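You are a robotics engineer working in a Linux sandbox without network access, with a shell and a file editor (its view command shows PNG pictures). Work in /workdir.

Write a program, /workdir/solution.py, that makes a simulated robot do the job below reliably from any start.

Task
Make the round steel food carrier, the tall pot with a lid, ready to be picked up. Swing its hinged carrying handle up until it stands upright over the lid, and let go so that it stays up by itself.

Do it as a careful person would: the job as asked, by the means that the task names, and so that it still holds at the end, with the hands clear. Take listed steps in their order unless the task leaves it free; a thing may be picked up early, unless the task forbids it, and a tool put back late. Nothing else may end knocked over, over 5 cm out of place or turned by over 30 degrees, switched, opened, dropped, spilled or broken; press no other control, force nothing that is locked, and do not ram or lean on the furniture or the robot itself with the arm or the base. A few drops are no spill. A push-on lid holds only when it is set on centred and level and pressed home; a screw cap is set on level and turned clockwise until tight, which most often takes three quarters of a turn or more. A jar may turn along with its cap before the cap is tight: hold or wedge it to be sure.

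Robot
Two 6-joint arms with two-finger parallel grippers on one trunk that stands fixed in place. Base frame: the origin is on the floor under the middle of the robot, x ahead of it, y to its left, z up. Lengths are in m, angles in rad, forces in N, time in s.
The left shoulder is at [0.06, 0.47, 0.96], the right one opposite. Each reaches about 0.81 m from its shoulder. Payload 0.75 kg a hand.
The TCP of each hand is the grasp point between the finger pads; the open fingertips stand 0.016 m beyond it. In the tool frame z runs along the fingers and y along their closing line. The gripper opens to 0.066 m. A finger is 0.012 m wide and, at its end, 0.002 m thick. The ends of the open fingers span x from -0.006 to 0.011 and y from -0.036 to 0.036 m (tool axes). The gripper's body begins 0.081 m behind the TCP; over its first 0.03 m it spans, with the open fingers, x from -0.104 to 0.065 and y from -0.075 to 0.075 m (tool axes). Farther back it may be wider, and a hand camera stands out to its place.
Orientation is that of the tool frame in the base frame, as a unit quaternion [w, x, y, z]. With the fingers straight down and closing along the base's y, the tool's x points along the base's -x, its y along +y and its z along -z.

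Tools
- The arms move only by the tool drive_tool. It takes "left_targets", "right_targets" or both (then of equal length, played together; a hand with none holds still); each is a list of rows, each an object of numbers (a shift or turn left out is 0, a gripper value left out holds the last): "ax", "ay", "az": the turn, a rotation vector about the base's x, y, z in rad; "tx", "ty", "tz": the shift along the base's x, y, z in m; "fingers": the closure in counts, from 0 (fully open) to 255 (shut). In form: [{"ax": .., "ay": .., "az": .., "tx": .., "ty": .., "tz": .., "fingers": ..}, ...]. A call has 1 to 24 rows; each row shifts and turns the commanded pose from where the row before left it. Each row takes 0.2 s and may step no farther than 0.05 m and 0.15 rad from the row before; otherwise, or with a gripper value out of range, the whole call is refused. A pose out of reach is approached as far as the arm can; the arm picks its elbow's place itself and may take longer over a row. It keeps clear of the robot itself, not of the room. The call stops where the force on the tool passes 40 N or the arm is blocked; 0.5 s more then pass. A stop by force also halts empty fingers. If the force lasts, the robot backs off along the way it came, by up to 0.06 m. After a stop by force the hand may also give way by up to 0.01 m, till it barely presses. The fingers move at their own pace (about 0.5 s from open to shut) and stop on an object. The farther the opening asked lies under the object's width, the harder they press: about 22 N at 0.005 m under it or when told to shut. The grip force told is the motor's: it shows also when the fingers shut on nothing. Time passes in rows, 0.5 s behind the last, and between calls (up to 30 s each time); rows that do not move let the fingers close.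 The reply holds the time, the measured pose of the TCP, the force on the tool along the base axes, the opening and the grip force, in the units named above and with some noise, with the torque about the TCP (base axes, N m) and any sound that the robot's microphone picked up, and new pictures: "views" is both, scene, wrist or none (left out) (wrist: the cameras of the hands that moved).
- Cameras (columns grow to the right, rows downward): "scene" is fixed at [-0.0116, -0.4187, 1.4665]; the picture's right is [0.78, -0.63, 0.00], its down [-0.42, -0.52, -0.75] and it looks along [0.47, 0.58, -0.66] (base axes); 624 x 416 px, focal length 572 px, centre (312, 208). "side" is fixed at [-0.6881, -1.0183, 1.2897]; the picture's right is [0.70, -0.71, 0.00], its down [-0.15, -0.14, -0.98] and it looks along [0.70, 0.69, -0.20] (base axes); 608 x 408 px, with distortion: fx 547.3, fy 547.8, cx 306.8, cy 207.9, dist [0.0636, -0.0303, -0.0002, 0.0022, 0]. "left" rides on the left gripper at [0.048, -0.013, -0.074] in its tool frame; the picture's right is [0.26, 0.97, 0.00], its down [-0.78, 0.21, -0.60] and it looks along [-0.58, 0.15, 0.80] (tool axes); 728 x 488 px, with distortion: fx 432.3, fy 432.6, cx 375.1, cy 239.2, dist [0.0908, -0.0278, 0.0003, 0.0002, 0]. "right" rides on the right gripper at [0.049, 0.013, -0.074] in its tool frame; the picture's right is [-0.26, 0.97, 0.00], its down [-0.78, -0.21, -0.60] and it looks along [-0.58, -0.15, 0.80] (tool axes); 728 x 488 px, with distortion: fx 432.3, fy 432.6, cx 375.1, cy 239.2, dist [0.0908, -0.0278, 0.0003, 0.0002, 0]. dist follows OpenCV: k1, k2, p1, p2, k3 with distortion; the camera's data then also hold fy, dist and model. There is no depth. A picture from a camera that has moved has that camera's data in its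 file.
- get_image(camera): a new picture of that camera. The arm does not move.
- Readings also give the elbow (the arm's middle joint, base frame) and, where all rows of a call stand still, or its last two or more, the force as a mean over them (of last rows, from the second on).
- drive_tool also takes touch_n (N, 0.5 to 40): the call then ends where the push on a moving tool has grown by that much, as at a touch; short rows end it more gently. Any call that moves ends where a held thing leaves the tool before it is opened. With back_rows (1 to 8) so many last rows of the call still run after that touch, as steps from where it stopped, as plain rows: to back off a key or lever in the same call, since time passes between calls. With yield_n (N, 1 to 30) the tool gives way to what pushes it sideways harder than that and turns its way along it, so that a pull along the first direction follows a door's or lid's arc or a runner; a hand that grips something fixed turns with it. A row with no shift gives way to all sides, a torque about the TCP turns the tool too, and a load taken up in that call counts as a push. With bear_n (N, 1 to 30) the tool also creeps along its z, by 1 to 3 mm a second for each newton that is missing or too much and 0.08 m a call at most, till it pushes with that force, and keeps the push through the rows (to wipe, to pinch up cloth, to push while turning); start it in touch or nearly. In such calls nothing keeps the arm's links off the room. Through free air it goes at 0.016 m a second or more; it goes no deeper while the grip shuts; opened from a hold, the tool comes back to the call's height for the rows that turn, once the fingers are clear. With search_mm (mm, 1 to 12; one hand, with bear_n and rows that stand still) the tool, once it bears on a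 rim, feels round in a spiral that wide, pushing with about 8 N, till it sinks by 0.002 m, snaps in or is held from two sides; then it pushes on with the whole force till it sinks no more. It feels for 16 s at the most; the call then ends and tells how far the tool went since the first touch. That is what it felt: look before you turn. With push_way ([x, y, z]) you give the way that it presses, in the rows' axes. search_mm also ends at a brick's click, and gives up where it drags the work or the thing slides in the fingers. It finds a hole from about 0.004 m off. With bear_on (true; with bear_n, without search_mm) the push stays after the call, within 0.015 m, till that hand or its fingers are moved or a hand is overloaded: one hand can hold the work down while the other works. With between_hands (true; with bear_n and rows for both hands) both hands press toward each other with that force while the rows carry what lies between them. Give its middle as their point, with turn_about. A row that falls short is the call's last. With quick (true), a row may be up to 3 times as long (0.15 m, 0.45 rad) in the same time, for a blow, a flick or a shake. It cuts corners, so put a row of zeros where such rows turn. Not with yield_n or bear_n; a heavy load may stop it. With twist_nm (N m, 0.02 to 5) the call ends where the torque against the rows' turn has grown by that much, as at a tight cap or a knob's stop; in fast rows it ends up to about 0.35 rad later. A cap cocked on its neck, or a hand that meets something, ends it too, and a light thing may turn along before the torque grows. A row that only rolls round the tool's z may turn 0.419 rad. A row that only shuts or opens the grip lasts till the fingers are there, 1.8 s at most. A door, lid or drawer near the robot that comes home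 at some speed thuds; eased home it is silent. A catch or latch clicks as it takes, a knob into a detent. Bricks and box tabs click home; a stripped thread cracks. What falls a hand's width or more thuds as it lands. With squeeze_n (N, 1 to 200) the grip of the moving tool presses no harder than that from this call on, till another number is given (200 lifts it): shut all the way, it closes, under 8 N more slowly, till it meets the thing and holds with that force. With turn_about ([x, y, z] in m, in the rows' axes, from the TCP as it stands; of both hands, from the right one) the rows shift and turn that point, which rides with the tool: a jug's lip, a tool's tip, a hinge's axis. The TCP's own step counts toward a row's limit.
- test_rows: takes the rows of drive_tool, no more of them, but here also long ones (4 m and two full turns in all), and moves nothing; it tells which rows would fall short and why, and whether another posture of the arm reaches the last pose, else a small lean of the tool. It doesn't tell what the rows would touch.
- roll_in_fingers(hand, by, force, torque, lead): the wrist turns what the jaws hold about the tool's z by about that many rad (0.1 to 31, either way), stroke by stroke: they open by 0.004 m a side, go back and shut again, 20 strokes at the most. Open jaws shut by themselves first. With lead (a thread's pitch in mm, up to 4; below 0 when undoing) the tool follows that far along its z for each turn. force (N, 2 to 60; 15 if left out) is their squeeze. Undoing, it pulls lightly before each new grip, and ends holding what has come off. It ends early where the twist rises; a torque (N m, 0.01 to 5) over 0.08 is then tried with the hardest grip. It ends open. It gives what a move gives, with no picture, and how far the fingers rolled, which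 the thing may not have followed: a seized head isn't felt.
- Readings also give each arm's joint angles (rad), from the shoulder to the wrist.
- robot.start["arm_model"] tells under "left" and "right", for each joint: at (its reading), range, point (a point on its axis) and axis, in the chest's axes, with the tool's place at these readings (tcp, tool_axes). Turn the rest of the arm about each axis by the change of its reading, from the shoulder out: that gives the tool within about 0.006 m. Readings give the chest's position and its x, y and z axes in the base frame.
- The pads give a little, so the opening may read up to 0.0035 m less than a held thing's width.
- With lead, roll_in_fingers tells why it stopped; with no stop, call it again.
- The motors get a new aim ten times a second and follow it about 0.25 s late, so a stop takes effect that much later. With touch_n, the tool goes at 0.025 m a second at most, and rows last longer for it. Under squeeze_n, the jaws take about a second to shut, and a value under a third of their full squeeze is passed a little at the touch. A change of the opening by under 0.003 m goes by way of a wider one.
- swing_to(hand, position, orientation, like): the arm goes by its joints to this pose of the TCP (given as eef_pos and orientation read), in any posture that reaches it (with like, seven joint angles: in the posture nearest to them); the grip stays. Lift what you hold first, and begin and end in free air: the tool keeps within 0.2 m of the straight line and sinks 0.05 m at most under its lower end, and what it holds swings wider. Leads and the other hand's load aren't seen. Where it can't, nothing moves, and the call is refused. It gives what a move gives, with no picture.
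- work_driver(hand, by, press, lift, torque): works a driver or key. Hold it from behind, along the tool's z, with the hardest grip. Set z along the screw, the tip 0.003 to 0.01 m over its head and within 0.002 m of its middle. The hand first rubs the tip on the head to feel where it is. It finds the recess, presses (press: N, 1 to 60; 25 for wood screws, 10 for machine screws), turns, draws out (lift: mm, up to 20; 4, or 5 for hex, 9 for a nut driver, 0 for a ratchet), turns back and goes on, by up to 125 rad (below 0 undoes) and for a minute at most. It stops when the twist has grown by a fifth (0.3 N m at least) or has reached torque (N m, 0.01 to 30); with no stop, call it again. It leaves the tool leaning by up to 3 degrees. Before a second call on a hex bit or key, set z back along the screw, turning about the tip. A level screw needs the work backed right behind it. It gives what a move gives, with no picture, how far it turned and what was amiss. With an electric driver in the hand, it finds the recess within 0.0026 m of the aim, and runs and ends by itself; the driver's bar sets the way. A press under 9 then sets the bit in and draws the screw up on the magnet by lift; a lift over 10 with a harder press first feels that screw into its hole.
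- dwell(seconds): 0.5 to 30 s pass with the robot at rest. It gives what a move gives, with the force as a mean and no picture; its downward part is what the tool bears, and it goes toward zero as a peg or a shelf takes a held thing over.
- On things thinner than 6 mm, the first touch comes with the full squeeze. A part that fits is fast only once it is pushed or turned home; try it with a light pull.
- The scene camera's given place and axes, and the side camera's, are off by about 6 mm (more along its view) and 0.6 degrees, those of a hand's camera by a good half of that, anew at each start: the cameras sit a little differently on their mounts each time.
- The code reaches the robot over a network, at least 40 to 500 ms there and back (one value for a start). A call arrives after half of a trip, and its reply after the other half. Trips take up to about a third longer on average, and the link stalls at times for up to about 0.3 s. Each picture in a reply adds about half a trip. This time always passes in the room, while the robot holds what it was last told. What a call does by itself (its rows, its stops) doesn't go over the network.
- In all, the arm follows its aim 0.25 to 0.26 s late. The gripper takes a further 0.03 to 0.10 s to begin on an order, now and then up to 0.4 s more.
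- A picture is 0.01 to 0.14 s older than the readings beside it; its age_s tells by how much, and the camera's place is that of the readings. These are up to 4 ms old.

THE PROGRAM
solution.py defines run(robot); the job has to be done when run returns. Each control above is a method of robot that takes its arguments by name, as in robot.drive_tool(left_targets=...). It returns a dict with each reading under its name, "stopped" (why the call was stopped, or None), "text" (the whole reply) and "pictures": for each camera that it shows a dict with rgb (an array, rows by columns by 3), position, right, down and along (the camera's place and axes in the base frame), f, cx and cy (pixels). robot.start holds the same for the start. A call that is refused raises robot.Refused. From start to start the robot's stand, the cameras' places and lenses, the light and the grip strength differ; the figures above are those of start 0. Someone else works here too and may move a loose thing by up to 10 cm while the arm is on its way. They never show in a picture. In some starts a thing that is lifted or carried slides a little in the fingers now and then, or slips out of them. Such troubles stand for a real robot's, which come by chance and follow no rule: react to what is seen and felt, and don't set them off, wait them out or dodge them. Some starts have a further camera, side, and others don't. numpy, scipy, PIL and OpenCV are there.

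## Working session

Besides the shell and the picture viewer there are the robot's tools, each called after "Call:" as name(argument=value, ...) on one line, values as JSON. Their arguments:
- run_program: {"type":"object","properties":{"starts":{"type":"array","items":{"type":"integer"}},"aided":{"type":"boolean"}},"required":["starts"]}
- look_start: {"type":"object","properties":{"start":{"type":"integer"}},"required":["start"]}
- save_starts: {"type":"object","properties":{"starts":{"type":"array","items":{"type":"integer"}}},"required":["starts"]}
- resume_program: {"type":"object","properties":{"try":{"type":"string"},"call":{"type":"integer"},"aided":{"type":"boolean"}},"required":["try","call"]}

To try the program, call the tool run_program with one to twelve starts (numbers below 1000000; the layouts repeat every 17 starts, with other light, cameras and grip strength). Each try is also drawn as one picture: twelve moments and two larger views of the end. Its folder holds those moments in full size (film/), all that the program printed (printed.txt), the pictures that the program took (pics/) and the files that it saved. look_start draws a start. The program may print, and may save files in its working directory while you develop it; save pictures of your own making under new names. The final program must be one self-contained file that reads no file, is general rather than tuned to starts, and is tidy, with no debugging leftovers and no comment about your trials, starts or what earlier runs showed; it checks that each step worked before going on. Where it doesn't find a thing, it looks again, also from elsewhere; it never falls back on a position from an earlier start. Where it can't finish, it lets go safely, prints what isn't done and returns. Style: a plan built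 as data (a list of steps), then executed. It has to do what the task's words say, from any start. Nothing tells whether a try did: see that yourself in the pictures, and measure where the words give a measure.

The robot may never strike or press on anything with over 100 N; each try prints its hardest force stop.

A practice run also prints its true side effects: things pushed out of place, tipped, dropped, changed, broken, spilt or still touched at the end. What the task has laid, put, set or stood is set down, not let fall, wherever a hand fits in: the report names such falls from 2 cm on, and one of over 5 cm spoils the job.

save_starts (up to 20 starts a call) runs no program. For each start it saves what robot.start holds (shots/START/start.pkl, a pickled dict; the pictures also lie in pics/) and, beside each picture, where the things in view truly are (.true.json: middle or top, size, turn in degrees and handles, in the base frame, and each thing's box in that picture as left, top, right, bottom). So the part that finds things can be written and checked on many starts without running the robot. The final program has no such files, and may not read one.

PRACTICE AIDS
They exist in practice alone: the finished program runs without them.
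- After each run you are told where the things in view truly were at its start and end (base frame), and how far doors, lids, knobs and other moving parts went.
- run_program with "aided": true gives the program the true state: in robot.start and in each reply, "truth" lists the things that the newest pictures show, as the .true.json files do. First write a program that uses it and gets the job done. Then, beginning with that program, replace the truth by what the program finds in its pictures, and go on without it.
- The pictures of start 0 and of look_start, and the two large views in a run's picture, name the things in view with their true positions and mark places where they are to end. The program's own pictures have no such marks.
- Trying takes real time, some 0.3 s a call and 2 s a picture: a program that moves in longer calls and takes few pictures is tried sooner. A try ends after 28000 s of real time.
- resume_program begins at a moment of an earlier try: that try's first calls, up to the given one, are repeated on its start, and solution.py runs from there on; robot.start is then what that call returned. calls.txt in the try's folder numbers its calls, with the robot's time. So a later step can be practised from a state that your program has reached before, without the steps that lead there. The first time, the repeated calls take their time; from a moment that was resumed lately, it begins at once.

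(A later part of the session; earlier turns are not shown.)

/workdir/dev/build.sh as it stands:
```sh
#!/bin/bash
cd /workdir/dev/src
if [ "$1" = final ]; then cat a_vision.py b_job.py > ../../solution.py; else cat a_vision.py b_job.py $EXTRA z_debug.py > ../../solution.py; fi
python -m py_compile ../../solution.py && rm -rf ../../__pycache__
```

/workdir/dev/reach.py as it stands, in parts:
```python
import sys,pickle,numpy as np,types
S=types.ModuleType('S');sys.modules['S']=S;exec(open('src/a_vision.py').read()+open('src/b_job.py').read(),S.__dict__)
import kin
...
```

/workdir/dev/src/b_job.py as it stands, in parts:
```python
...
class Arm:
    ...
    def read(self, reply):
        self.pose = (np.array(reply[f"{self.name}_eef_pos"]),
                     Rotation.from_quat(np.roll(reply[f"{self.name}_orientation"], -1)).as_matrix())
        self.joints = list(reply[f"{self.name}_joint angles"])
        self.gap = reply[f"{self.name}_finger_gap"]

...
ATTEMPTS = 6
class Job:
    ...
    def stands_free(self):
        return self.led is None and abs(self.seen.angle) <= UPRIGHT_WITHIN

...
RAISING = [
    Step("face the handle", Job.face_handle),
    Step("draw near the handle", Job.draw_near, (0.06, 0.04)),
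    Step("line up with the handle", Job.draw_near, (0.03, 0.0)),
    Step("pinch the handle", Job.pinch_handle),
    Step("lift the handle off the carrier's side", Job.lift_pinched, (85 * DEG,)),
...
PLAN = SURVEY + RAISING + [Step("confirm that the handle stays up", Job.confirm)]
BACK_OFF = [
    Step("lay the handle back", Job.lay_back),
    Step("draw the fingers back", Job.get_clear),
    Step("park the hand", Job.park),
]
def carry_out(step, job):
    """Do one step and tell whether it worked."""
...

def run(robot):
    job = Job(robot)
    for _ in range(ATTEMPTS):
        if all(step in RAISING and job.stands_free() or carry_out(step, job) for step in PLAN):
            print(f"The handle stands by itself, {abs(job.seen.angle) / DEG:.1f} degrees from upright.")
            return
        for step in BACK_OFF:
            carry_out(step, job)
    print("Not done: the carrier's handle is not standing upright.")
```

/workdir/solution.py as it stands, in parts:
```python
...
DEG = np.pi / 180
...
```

Call:
run_program(starts=[114,116,117,118,1003,2021,30007,41234,55555,60606,777777,812345])

```text
start 114: the program ran to its end; ended at 95 s after 55 calls; force stops 0; side effects: none; picture: runs/009_start114/film.png
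truly, at the start (base frame, m): food carrier handle middle [0.471, 0.0, 0.843], turned to 114.0 degrees (shut 114.0, open 0.0); food carrier lid middle [0.53, 0.0, 0.907], turned -90.0 degrees; steel food carrier middle [0.53, 0.0, 0.818], turned -90.0 degrees; washer middle [0.672, 0.027, 0.751], turned -62.0 degrees
truly, at the end (base frame, m): food carrier handle middle [0.53, -0.001, 0.934], turned to 0.7 degrees (shut 114.0, open 0.0); food carrier lid middle [0.531, -0.001, 0.907], turned -91.0 degrees; steel food carrier middle [0.531, -0.001, 0.818], turned -91.0 degrees; washer middle [0.672, 0.027, 0.751], turned -62.0 degrees; hex nut middle [0.69, 0.038, 0.754], turned -53.0 degrees; washer middle [0.703, 0.061, 0.751], turned -42.0 degrees; hex nut middle [0.716, 0.033, 0.762], turned -59.0 degrees; cone bolt middle [0.754, 0.144, 0.763], turned 24.0 degrees; washer middle [0.676, -0.018, 0.753], turned -34.0 degrees; hex nut middle [0.713, 0.028, 0.754], turned -67.0 degrees; washer middle [0.677, -0.02, 0.755], turned -67.0 degrees; hex nut middle [0.693, -0.002, 0.754], turned -66.0 degrees; washer middle [0.678, -0.021, 0.751], turned -64.0 degrees; steel sleeve middle [0.682, 0.4, 0.763], turned -65.0 degrees; hex nut middle [0.729, 0.04, 0.754], turned -75.0 degrees; hex nut middle [0.696, -0.021, 0.762], turned -65.0 degrees
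truly, parts that move: food carrier handle turns from 114 (shut) to 0 (open) degrees: 114 at the start, 0.7 to 114 on the way, 0.7 at the end
The handle stands by itself, 0.6 degrees from upright.

start 116: the program ran to its end; ended at 94 s after 53 calls; force stops 0; side effects: none; picture: runs/009_start116/film.png
truly, at the start (base frame, m): food carrier handle middle [0.471, 0.0, 0.843], turned to 114.0 degrees (shut 114.0, open 0.0); food carrier lid middle [0.53, 0.0, 0.907], turned -90.0 degrees; steel food carrier middle [0.53, 0.0, 0.818], turned -90.0 degrees; washer middle [0.678, -0.1, 0.755], turned -54.0 degrees; washer middle [0.676, -0.098, 0.753], turned -67.0 degrees; washer middle [0.677, -0.097, 0.751], turned -84.0 degrees; washer middle [0.676, -0.058, 0.751], turned -47.0 degrees; washer middle [0.679, -0.054, 0.755], turned -87.0 degrees; washer middle [0.678, -0.052, 0.753], turned -49.0 degrees
truly, at the end (base frame, m): food carrier handle middle [0.53, 0.0, 0.934], turned to 0.5 degrees (shut 114.0, open 0.0); food carrier lid middle [0.531, 0.0, 0.907], turned -94.0 degrees; steel food carrier middle [0.531, 0.0, 0.818], turned -94.0 degrees; steel sleeve middle [0.691, 0.281, 0.768], turned 128.0 degrees; steel sleeve middle [0.702, 0.293, 0.771], turned 48.0 degrees; steel sleeve middle [0.714, 0.258, 0.757], turned -96.0 degrees; steel sleeve middle [0.722, 0.294, 0.771], turned 42.0 degrees; washer middle [0.672, 0.027, 0.751], turned -62.0 degrees; cone bolt middle [0.722, 0.271, 0.761], turned -95.0 degrees; hex nut middle [0.69, 0.038, 0.754], turned -53.0 degrees; steel sleeve middle [0.724, 0.31, 0.772], turned -126.0 degrees; washer middle [0.703, 0.061, 0.751], turned -42.0 degrees; steel sleeve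 middle [0.699, 0.359, 0.764], turned 114.0 degrees; buried steel sleeve middle [0.722, 0.327, 0.763], turned 101.0 degrees; buried steel sleeve middle [0.713, 0.34, 0.757], turned 86.0 degrees; cone bolt middle [0.743, 0.308, 0.771], turned 74.0 degrees
truly, parts that move: food carrier handle turns from 114 (shut) to 0 (open) degrees: 114 at the start, 0.5 to 114 on the way, 0.5 at the end
The handle stands by itself, 0.3 degrees from upright.

start 117: the program ran to its end; ended at 108 s after 55 calls; force stops 0; side effects: none; picture: runs/009_start117/film.png
truly, at the start (base frame, m): food carrier handle middle [0.471, 0.0, 0.843], turned to 114.0 degrees (shut 114.0, open 0.0); food carrier lid middle [0.53, 0.0, 0.907], turned -90.0 degrees; steel food carrier middle [0.53, 0.0, 0.818], turned -90.0 degrees
truly, at the end (base frame, m): food carrier handle middle [0.53, -0.001, 0.934], turned to 0.1 degrees (shut 114.0, open 0.0); food carrier lid middle [0.53, -0.001, 0.907], turned -89.0 degrees; steel food carrier middle [0.53, -0.001, 0.818], turned -89.0 degrees; washer middle [0.678, -0.1, 0.755], turned -54.0 degrees; washer middle [0.676, -0.098, 0.753], turned -67.0 degrees; washer middle [0.677, -0.097, 0.751], turned -84.0 degrees; hex nut middle [0.686, -0.078, 0.756], turned -35.0 degrees; washer middle [0.696, -0.113, 0.751], turned -45.0 degrees; washer middle [0.676, -0.058, 0.751], turned -47.0 degrees; washer middle [0.708, -0.155, 0.751], turned -44.0 degrees; washer middle [0.707, -0.132, 0.753], turned -87.0 degrees; washer middle [0.687, -0.077, 0.751], turned -37.0 degrees; washer middle [0.679, -0.054, 0.755], turned -87.0 degrees; washer middle [0.678, -0.052, 0.753], turned -49.0 degrees; washer middle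 [0.712, -0.155, 0.753], turned -46.0 degrees; washer middle [0.718, -0.176, 0.755], turned -68.0 degrees
truly, parts that move: food carrier handle turns from 114 (shut) to 0 (open) degrees: 114 at the start, 0.1 to 114 on the way, 0.1 at the end
The handle stands by itself, 0.2 degrees from upright.

start 118: the program ran to its end; ended at 121 s after 55 calls; force stops 0; side effects: none; picture: runs/009_start118/film.png
truly, at the start (base frame, m): food carrier handle middle [0.471, 0.0, 0.843], turned to 114.0 degrees (shut 114.0, open 0.0); food carrier lid middle [0.53, 0.0, 0.907], turned -90.0 degrees; steel food carrier middle [0.53, 0.0, 0.818], turned -90.0 degrees; washer middle [0.678, -0.1, 0.755], turned -54.0 degrees; washer middle [0.676, -0.098, 0.753], turned -67.0 degrees; washer middle [0.677, -0.097, 0.751], turned -84.0 degrees
truly, at the end (base frame, m): food carrier handle middle [0.527, 0.001, 0.934], turned to 0.4 degrees (shut 114.0, open 0.0); food carrier lid middle [0.528, 0.001, 0.907], turned -90.0 degrees; steel food carrier middle [0.528, 0.001, 0.818], turned -90.0 degrees; steel sleeve middle [0.691, 0.281, 0.768], turned 128.0 degrees; steel sleeve middle [0.702, 0.293, 0.771], turned 48.0 degrees; steel sleeve middle [0.714, 0.258, 0.757], turned -96.0 degrees; washer middle [0.672, 0.027, 0.751], turned -62.0 degrees; steel sleeve middle [0.722, 0.294, 0.771], turned 42.0 degrees; hex nut middle [0.69, 0.038, 0.754], turned -53.0 degrees; cone bolt middle [0.722, 0.271, 0.761], turned -95.0 degrees; washer middle [0.703, 0.061, 0.751], turned -42.0 degrees; steel sleeve middle [0.724, 0.31, 0.772], turned -126.0 degrees; steel sleeve middle [0.699, 0.359, 0.764], turned 114.0 degrees; buried steel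 sleeve middle [0.722, 0.327, 0.763], turned 101.0 degrees; hex nut middle [0.716, 0.033, 0.762], turned -59.0 degrees; buried steel sleeve middle [0.713, 0.34, 0.757], turned 86.0 degrees
truly, parts that move: food carrier handle turns from 114 (shut) to 0 (open) degrees: 114 at the start, 0.4 to 114 on the way, 0.4 at the end
The handle stands by itself, 0.1 degrees from upright.

start 1003: the program ran to its end; ended at 112 s after 54 calls; force stops 0; side effects: none; picture: runs/009_start1003/film.png
truly, at the start (base frame, m): food carrier handle middle [0.421, -0.05, 0.843], turned to 114.0 degrees (shut 114.0, open 0.0); food carrier lid middle [0.48, -0.05, 0.907], turned -90.0 degrees; steel food carrier middle [0.48, -0.05, 0.818], turned -90.0 degrees; washer middle [0.628, -0.15, 0.755], turned -54.0 degrees; washer middle [0.626, -0.148, 0.753], turned -67.0 degrees; washer middle [0.627, -0.147, 0.751], turned -84.0 degrees; washer middle [0.653, 0.011, 0.751], turned -42.0 degrees; hex nut middle [0.636, -0.127, 0.756], turned -35.0 degrees; washer middle [0.637, -0.127, 0.751], turned -37.0 degrees; cone bolt middle [0.668, 0.133, 0.756], turned 47.0 degrees; steel sleeve middle [0.641, 0.231, 0.768], turned 128.0 degrees; washer middle [0.646, -0.163, 0.751], turned -45.0 degrees; washer middle [0.65, -0.109, 0.753], turned -39.0 degrees; washer middle [0.657, -0.182, 0.753], turned -87.0 degrees; steel sleeve middle [0.652, 0.243, 0.771], turned 48.0 degrees; hex nut middle [0.679, -0.009, 0.754], turned -75.0 degrees
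truly, at the end (base frame, m): food carrier handle middle [0.482, -0.047, 0.934], turned to 0.6 degrees (shut 114.0, open 0.0); food carrier lid middle [0.483, -0.047, 0.907], turned -89.0 degrees; steel food carrier middle [0.483, -0.047, 0.818], turned -89.0 degrees; steel sleeve middle [0.641, 0.231, 0.768], turned 128.0 degrees; steel sleeve middle [0.652, 0.243, 0.771], turned 48.0 degrees; cone bolt middle [0.668, 0.133, 0.756], turned 47.0 degrees; washer middle [0.622, -0.023, 0.751], turned -62.0 degrees; hex nut middle [0.64, -0.012, 0.754], turned -53.0 degrees; washer middle [0.653, 0.011, 0.751], turned -42.0 degrees; steel sleeve middle [0.649, 0.309, 0.764], turned 114.0 degrees; buried steel sleeve middle [0.672, 0.277, 0.763], turned 101.0 degrees; buried steel sleeve middle [0.663, 0.29, 0.757], turned 86.0 degrees; cone bolt middle [0.704, 0.094, 0.763], turned 24.0 degrees; steel sleeve middle [0.632, 0.35, 0.763], turned -65.0 degrees; buried steel sleeve middle [0.649, 0.329, 0.757], turned -53.0 degrees; steel sleeve middle [0.662, 0.333, 0.774], turned -119.0 degrees
truly, parts that move: food carrier handle turns from 114 (shut) to 0 (open) degrees: 114 at the start, 0.6 to 114 on the way, 0.6 at the end
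The handle stands by itself, 0.5 degrees from upright.

start 2021: the program ran to its end; ended at 93 s after 55 calls; force stops 0; side effects: none; picture: runs/009_start2021/film.png
truly, at the start (base frame, m): food carrier handle middle [0.471, 0.0, 0.843], turned to 114.0 degrees (shut 114.0, open 0.0); food carrier lid middle [0.53, 0.0, 0.907], turned -90.0 degrees; steel food carrier middle [0.53, 0.0, 0.818], turned -90.0 degrees
truly, at the end (base frame, m): food carrier handle middle [0.528, -0.001, 0.934], turned to 0.3 degrees (shut 114.0, open 0.0); food carrier lid middle [0.528, -0.001, 0.907], turned -89.0 degrees; steel food carrier middle [0.528, -0.001, 0.818], turned -89.0 degrees; washer middle [0.678, -0.1, 0.755], turned -54.0 degrees; washer middle [0.676, -0.098, 0.753], turned -67.0 degrees; washer middle [0.677, -0.097, 0.751], turned -84.0 degrees; hex nut middle [0.686, -0.078, 0.756], turned -35.0 degrees; washer middle [0.696, -0.113, 0.751], turned -45.0 degrees; washer middle [0.708, -0.155, 0.751], turned -44.0 degrees; washer middle [0.676, -0.058, 0.751], turned -47.0 degrees; washer middle [0.707, -0.132, 0.753], turned -87.0 degrees; washer middle [0.687, -0.077, 0.751], turned -37.0 degrees; washer middle [0.679, -0.054, 0.755], turned -87.0 degrees; washer middle [0.712, -0.155, 0.753], turned -46.0 degrees; washer middle [0.678, -0.052, 0.753], turned -49.0 degrees; washer middle [0.718, -0.176, 0.755], turned -68.0 degrees
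truly, parts that move: food carrier handle turns from 114 (shut) to 0 (open) degrees: 114 at the start, 0.3 to 114 on the way, 0.3 at the end
The handle stands by itself, 0.2 degrees from upright.

start 30007: the program ran to its end; ended at 111 s after 57 calls; force stops 0; side effects: none; picture: runs/009_start30007/film.png
truly, at the start (base frame, m): food carrier handle middle [0.471, 0.0, 0.843], turned to 114.0 degrees (shut 114.0, open 0.0); food carrier lid middle [0.53, 0.0, 0.907], turned -90.0 degrees; steel food carrier middle [0.53, 0.0, 0.818], turned -90.0 degrees
truly, at the end (base frame, m): food carrier handle middle [0.531, 0.0, 0.934], turned to -0.2 degrees (shut 114.0, open 0.0); food carrier lid middle [0.531, 0.0, 0.907], turned -90.0 degrees; steel food carrier middle [0.531, 0.0, 0.818], turned -90.0 degrees; washer middle [0.678, -0.1, 0.755], turned -54.0 degrees; washer middle [0.676, -0.098, 0.753], turned -67.0 degrees; washer middle [0.677, -0.097, 0.751], turned -84.0 degrees; hex nut middle [0.686, -0.078, 0.756], turned -35.0 degrees; washer middle [0.696, -0.113, 0.751], turned -45.0 degrees; washer middle [0.708, -0.155, 0.751], turned -44.0 degrees; washer middle [0.676, -0.058, 0.751], turned -47.0 degrees; washer middle [0.707, -0.132, 0.753], turned -87.0 degrees; washer middle [0.687, -0.077, 0.751], turned -37.0 degrees; washer middle [0.679, -0.054, 0.755], turned -87.0 degrees; washer middle [0.712, -0.155, 0.753], turned -46.0 degrees; washer middle [0.678, -0.052, 0.753], turned -49.0 degrees; washer middle [0.712, -0.129, 0.751], turned -63.0 degrees
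truly, parts that move: food carrier handle turns from 114 (shut) to 0 (open) degrees: 114 at the start, -0.2 to 114 on the way, -0.2 at the end
The handle stands by itself, 0.5 degrees from upright.

start 41234: the program ran to its end; ended at 116 s after 54 calls; force stops 0; side effects: none; picture: runs/009_start41234/film.png
truly, at the start (base frame, m): food carrier handle middle [0.421, -0.05, 0.843], turned to 114.0 degrees (shut 114.0, open 0.0); food carrier lid middle [0.48, -0.05, 0.907], turned -90.0 degrees; steel food carrier middle [0.48, -0.05, 0.818], turned -90.0 degrees; washer middle [0.628, -0.15, 0.755], turned -54.0 degrees; washer middle [0.626, -0.148, 0.753], turned -67.0 degrees; washer middle [0.627, -0.147, 0.751], turned -84.0 degrees; steel sleeve middle [0.641, 0.231, 0.768], turned 128.0 degrees; hex nut middle [0.636, -0.127, 0.756], turned -35.0 degrees; washer middle [0.626, -0.108, 0.751], turned -47.0 degrees; washer middle [0.63, -0.104, 0.755], turned -87.0 degrees; washer middle [0.622, -0.023, 0.751], turned -62.0 degrees; washer middle [0.628, -0.102, 0.753], turned -49.0 degrees; washer middle [0.646, -0.163, 0.751], turned -45.0 degrees; washer middle [0.637, -0.127, 0.751], turned -37.0 degrees; steel sleeve middle [0.652, 0.243, 0.771], turned 48.0 degrees; washer middle [0.657, -0.182, 0.753], turned -87.0 degrees
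truly, at the end (base frame, m): food carrier handle middle [0.484, -0.048, 0.934], turned to 0.2 degrees (shut 114.0, open 0.0); food carrier lid middle [0.484, -0.048, 0.907], turned -90.0 degrees; steel food carrier middle [0.484, -0.048, 0.818], turned -90.0 degrees; steel sleeve middle [0.641, 0.231, 0.768], turned 128.0 degrees; steel sleeve middle [0.652, 0.243, 0.771], turned 48.0 degrees; cone bolt middle [0.668, 0.133, 0.756], turned 47.0 degrees; washer middle [0.622, -0.023, 0.751], turned -62.0 degrees; steel sleeve middle [0.664, 0.208, 0.757], turned -96.0 degrees; buried steel sleeve middle [0.654, 0.24, 0.757], turned 64.0 degrees; hex nut middle [0.64, -0.012, 0.754], turned -53.0 degrees; steel sleeve middle [0.672, 0.244, 0.771], turned 42.0 degrees; washer middle [0.653, 0.011, 0.751], turned -42.0 degrees; cone bolt middle [0.672, 0.222, 0.761], turned -95.0 degrees; steel sleeve middle [0.686, 0.175, 0.757], turned 127.0 degrees; steel sleeve middle [0.674, 0.261, 0.772], turned -126.0 degrees; hex nut middle [0.666, -0.017, 0.762], turned -59.0 degrees
truly, parts that move: food carrier handle turns from 114 (shut) to 0 (open) degrees: 114 at the start, 0.2 to 114 on the way, 0.2 at the end
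The handle stands by itself, 0.0 degrees from upright.

start 55555: the program ran to its end; ended at 117 s after 54 calls; force stops 0; side effects: none; picture: runs/009_start55555/film.png
truly, at the start (base frame, m): food carrier handle middle [0.471, 0.0, 0.843], turned to 114.0 degrees (shut 114.0, open 0.0); food carrier lid middle [0.53, 0.0, 0.907], turned -90.0 degrees; steel food carrier middle [0.53, 0.0, 0.818], turned -90.0 degrees
truly, at the end (base frame, m): food carrier handle middle [0.531, 0.002, 0.934], turned to 0.7 degrees (shut 114.0, open 0.0); food carrier lid middle [0.531, 0.002, 0.907], turned -90.0 degrees; steel food carrier middle [0.531, 0.002, 0.818], turned -90.0 degrees; washer middle [0.672, 0.027, 0.751], turned -62.0 degrees; hex nut middle [0.69, 0.038, 0.754], turned -53.0 degrees; washer middle [0.703, 0.061, 0.751], turned -42.0 degrees; hex nut middle [0.716, 0.033, 0.762], turned -59.0 degrees; cone bolt middle [0.754, 0.144, 0.763], turned 24.0 degrees; washer middle [0.676, -0.018, 0.753], turned -34.0 degrees; washer middle [0.677, -0.02, 0.755], turned -67.0 degrees; hex nut middle [0.713, 0.028, 0.754], turned -67.0 degrees; hex nut middle [0.693, -0.002, 0.754], turned -66.0 degrees; steel sleeve middle [0.682, 0.4, 0.763], turned -65.0 degrees; washer middle [0.678, -0.021, 0.751], turned -64.0 degrees; hex nut middle [0.729, 0.04, 0.754], turned -75.0 degrees; hex nut middle [0.696, -0.021, 0.762], turned -65.0 degrees
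truly, parts that move: food carrier handle turns from 114 (shut) to 0 (open) degrees: 114 at the start, 0.7 to 114 on the way, 0.7 at the end
The handle stands by itself, 0.5 degrees from upright.

start 60606: the program ran to its end; ended at 116 s after 54 calls; force stops 0; side effects: none; picture: runs/009_start60606/film.png
truly, at the start (base frame, m): food carrier handle middle [0.471, 0.05, 0.843], turned to 114.0 degrees (shut 114.0, open 0.0); food carrier lid middle [0.53, 0.05, 0.907], turned -90.0 degrees; steel food carrier middle [0.53, 0.05, 0.818], turned -90.0 degrees; steel sleeve middle [0.691, 0.331, 0.768], turned 128.0 degrees; washer middle [0.678, -0.05, 0.755], turned -54.0 degrees; washer middle [0.676, -0.048, 0.753], turned -67.0 degrees; washer middle [0.672, 0.077, 0.751], turned -62.0 degrees; washer middle [0.677, -0.047, 0.751], turned -84.0 degrees; washer middle [0.676, -0.008, 0.751], turned -47.0 degrees
truly, at the end (base frame, m): food carrier handle middle [0.53, 0.047, 0.934], turned to 0.5 degrees (shut 114.0, open 0.0); food carrier lid middle [0.53, 0.047, 0.907], turned -89.0 degrees; steel food carrier middle [0.53, 0.047, 0.818], turned -89.0 degrees; washer middle [0.678, -0.05, 0.755], turned -54.0 degrees; washer middle [0.676, -0.048, 0.753], turned -67.0 degrees; washer middle [0.677, -0.047, 0.751], turned -84.0 degrees; hex nut middle [0.686, -0.028, 0.756], turned -35.0 degrees; washer middle [0.696, -0.063, 0.751], turned -45.0 degrees; washer middle [0.708, -0.105, 0.751], turned -44.0 degrees; washer middle [0.707, -0.082, 0.753], turned -87.0 degrees; washer middle [0.676, -0.008, 0.751], turned -47.0 degrees; washer middle [0.687, -0.027, 0.751], turned -37.0 degrees; washer middle [0.712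, -0.105, 0.753], turned -46.0 degrees; washer middle [0.68, -0.004, 0.755], turned -87.0 degrees; washer middle [0.678, -0.002, 0.753], turned -49.0 degrees; washer middle [0.712, -0.079, 0.751], turned -63.0 degrees
truly, parts that move: food carrier handle turns from 114 (shut) to 0 (open) degrees: 114 at the start, 0.5 to 114 on the way, 0.5 at the end
The handle stands by itself, 0.3 degrees from upright.

start 777777: the program ran to its end; ended at 101 s after 55 calls; force stops 0; side effects: none; picture: runs/009_start777777/film.png
truly, at the start (base frame, m): food carrier handle middle [0.471, 0.05, 0.843], turned to 114.0 degrees (shut 114.0, open 0.0); food carrier lid middle [0.53, 0.05, 0.907], turned -90.0 degrees; steel food carrier middle [0.53, 0.05, 0.818], turned -90.0 degrees
truly, at the end (base frame, m): food carrier handle middle [0.534, 0.047, 0.934], turned to 0.4 degrees (shut 114.0, open 0.0); food carrier lid middle [0.535, 0.047, 0.907], turned -93.0 degrees; steel food carrier middle [0.535, 0.047, 0.818], turned -93.0 degrees; washer middle [0.678, -0.05, 0.755], turned -54.0 degrees; washer middle [0.676, -0.048, 0.753], turned -67.0 degrees; washer middle [0.677, -0.047, 0.751], turned -84.0 degrees; hex nut middle [0.686, -0.028, 0.756], turned -35.0 degrees; washer middle [0.696, -0.063, 0.751], turned -45.0 degrees; washer middle [0.708, -0.105, 0.751], turned -44.0 degrees; washer middle [0.707, -0.082, 0.753], turned -87.0 degrees; washer middle [0.676, -0.008, 0.751], turned -47.0 degrees; washer middle [0.687, -0.027, 0.751], turned -37.0 degrees; washer middle [0.712, -0.105, 0.753], turned -46.0 degrees; washer middle [0.68, -0.004, 0.755], turned -87.0 degrees; washer middle [0.678, -0.002, 0.753],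 turned -49.0 degrees; washer middle [0.718, -0.126, 0.755], turned -68.0 degrees
truly, parts that move: food carrier handle turns from 114 (shut) to 0 (open) degrees: 114 at the start, 0.4 to 114 on the way, 0.4 at the end
The handle stands by itself, 0.1 degrees from upright.

start 812345: the program ran to its end; ended at 113 s after 52 calls; force stops 0; side effects: none; picture: runs/009_start812345/film.png
truly, at the start (base frame, m): food carrier handle middle [0.421, -0.05, 0.843], turned to 114.0 degrees (shut 114.0, open 0.0); food carrier lid middle [0.48, -0.05, 0.907], turned -90.0 degrees; steel food carrier middle [0.48, -0.05, 0.818], turned -90.0 degrees; washer middle [0.628, -0.15, 0.755], turned -54.0 degrees; washer middle [0.626, -0.148, 0.753], turned -67.0 degrees; washer middle [0.627, -0.147, 0.751], turned -84.0 degrees; steel sleeve middle [0.641, 0.231, 0.768], turned 128.0 degrees; washer middle [0.626, -0.108, 0.751], turned -47.0 degrees; washer middle [0.629, -0.104, 0.755], turned -87.0 degrees; hex nut middle [0.636, -0.128, 0.756], turned -35.0 degrees; washer middle [0.637, -0.127, 0.751], turned -37.0 degrees; steel sleeve middle [0.652, 0.243, 0.771], turned 48.0 degrees; washer middle [0.622, -0.023, 0.751], turned -62.0 degrees; washer middle [0.646, -0.163, 0.751], turned -45.0 degrees; cone bolt middle [0.668, 0.133, 0.756], turned 47.0 degrees; hex nut middle [0.64, -0.012, 0.754], turned -53.0 degrees
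truly, at the end (base frame, m): food carrier handle middle [0.482, -0.047, 0.934], turned to 0.7 degrees (shut 114.0, open 0.0); food carrier lid middle [0.483, -0.047, 0.907], turned -90.0 degrees; steel food carrier middle [0.483, -0.047, 0.818], turned -90.0 degrees; steel sleeve middle [0.641, 0.231, 0.768], turned 128.0 degrees; steel sleeve middle [0.652, 0.243, 0.771], turned 48.0 degrees; washer middle [0.622, -0.023, 0.751], turned -62.0 degrees; hex nut middle [0.64, -0.012, 0.754], turned -53.0 degrees; steel sleeve middle [0.674, 0.26, 0.772], turned -126.0 degrees; washer middle [0.653, 0.011, 0.751], turned -42.0 degrees; steel sleeve middle [0.649, 0.309, 0.764], turned 114.0 degrees; washer middle [0.629, -0.104, 0.755], turned -87.0 degrees; washer middle [0.627, -0.07, 0.755], turned -67.0 degrees; buried steel sleeve middle [0.672, 0.277, 0.763], turned 101.0 degrees; washer middle [0.628, -0.102, 0.753], turned -49.0 degrees; washer middle [0.628, -0.15, 0.755], turned -54.0 degrees; washer middle [0.626, -0.148, 0.753], turned -67.0 degrees
truly, parts that move: food carrier handle turns from 114 (shut) to 0 (open) degrees: 114 at the start, 0.7 to 114 on the way, 0.7 at the end
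The handle stands by itself, 0.5 degrees from upright.
```

View /workdir/runs/009_start777777/film.png

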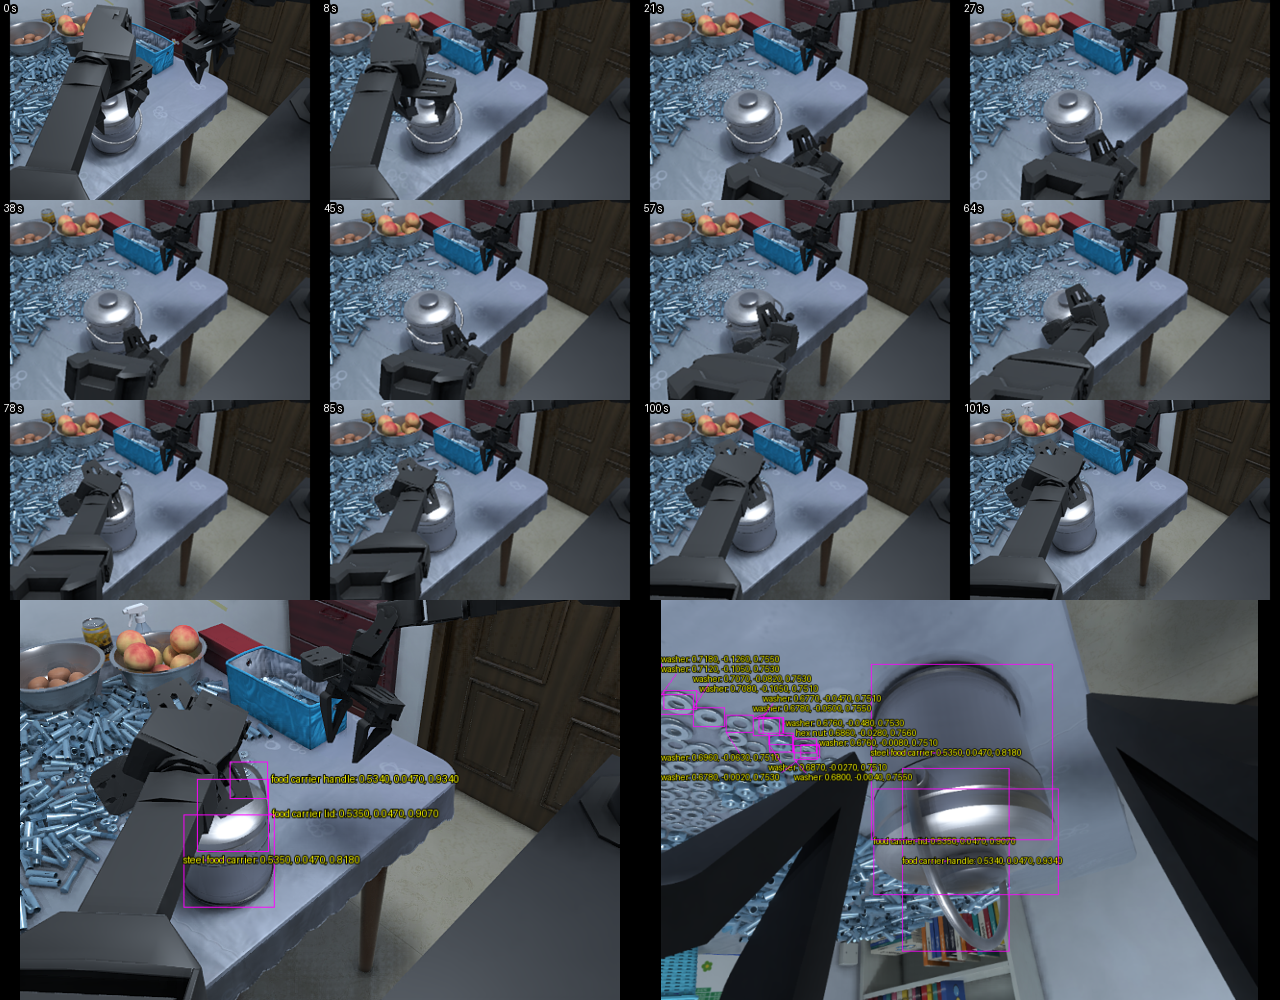

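```bash
cd /workdir; grep -l FAILED runs/009_*/debug.txt; grep -c None runs/009_*/debug.txt; python - <<'E'
import glob,re,numpy as np
B=[];W=[]
for f in sorted(glob.glob('runs/009_*/debug.txt')):
    b=[(m.group(1),float(m.group(2)),float(m.group(3))) for m in re.finditer(r'(rec|ref) . p .* b ([\d.]+) w ([\d.]+)',open(f).read())]
    print(f, 'rec min b %.2f w %.2f'%(min(x[1] for x in b if x[0]=='rec'),min(x[2] for x in b if x[0]=='rec')), 'ref min b %.2f w %.2f'%(min(x[1] for x in b if x[0]=='ref'),min(x[2] for x in b if x[0]=='ref')))
E
```

```text
runs/009_start1003/debug.txt:0
runs/009_start114/debug.txt:0
runs/009_start116/debug.txt:0
runs/009_start117/debug.txt:0
runs/009_start118/debug.txt:0
runs/009_start2021/debug.txt:0
runs/009_start30007/debug.txt:0
runs/009_start41234/debug.txt:0
runs/009_start55555/debug.txt:0
runs/009_start60606/debug.txt:0
runs/009_start777777/debug.txt:0
runs/009_start812345/debug.txt:0
runs/009_start1003/debug.txt rec min b 0.67 w 0.44 ref min b 0.75 w 0.56
runs/009_start114/debug.txt rec min b 0.66 w 0.28 ref min b 0.59 w 0.55
runs/009_start116/debug.txt rec min b 0.64 w 0.42 ref min b 0.65 w 0.50
runs/009_start117/debug.txt rec min b 0.61 w 0.26 ref min b 0.57 w 0.39
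runs/009_start118/debug.txt rec min b 0.62 w 0.50 ref min b 0.55 w 0.62
runs/009_start2021/debug.txt rec min b 0.60 w 0.30 ref min b 0.67 w 0.44
runs/009_start30007/debug.txt rec min b 0.57 w 0.30 ref min b 0.61 w 0.33
runs/009_start41234/debug.txt rec min b 0.64 w 0.39 ref min b 0.74 w 0.58
runs/009_start55555/debug.txt rec min b 0.61 w 0.46 ref min b 0.72 w 0.52
runs/009_start60606/debug.txt rec min b 0.62 w 0.34 ref min b 0.65 w 0.48
runs/009_start777777/debug.txt rec min b 0.62 w 0.29 ref min b 0.68 w 0.36
runs/009_start812345/debug.txt rec min b 0.66 w 0.51 ref min b 0.75 w 0.52
```

```bash
cd /workdir/dev; python - <<'E'
p='src/b_job.py';s=open(p).read()
old=s[s.index('def run(robot):'):]
new='''def attempt(job):
    """Go through the plan once, leaving out the raising where the handle already stands."""
    for step in PLAN:
        if step in RAISING and job.stands_free():
            continue
        if not carry_out(step, job):
            return False
    return True


def run(robot):
    job = Job(robot)
    for _ in range(ATTEMPTS):
        if attempt(job):
            print(f"The handle stands by itself, {abs(job.seen.angle) / DEG:.1f} degrees from upright.")
            return
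        for step in BACK_OFF:
            carry_out(step, job)
    print("Not done: the carrier's handle is not standing upright.")
'''
open(p,'w').write(s.replace(old,new))
E
./build.sh final; tail -35 ../solution.py; python -m pyflakes ../solution.py 2>&1 | head; grep -nE "open\(|pickle|truth|debug" ../solution.py; wc -l ../solution.py; md5sum ../solution.py
```

```text
    Step("lay the handle back", Job.lay_back),
    Step("draw the fingers back", Job.get_clear),
    Step("park the hand", Job.park),
]


def carry_out(step, job):
    """Do one step and tell whether it worked."""
    try:
        step.action(job, *step.arguments)
    except (Setback, job.robot.Refused) as trouble:
        print(f"Could not {step.what}: {trouble}.")
        return False
    return True


def attempt(job):
    """Go through the plan once, leaving out the raising where the handle already stands."""
    for step in PLAN:
        if step in RAISING and job.stands_free():
            continue
        if not carry_out(step, job):
            return False
    return True


def run(robot):
    job = Job(robot)
    for _ in range(ATTEMPTS):
        if attempt(job):
            print(f"The handle stands by itself, {abs(job.seen.angle) / DEG:.1f} degrees from upright.")
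            return
        for step in BACK_OFF:
            carry_out(step, job)
    print("Not done: the carrier's handle is not standing upright.")
python3.13: No module named pyflakes
699 ../solution.py
9ddb0358f03222c5d8b70958cf1b7343  ../solution.py
```

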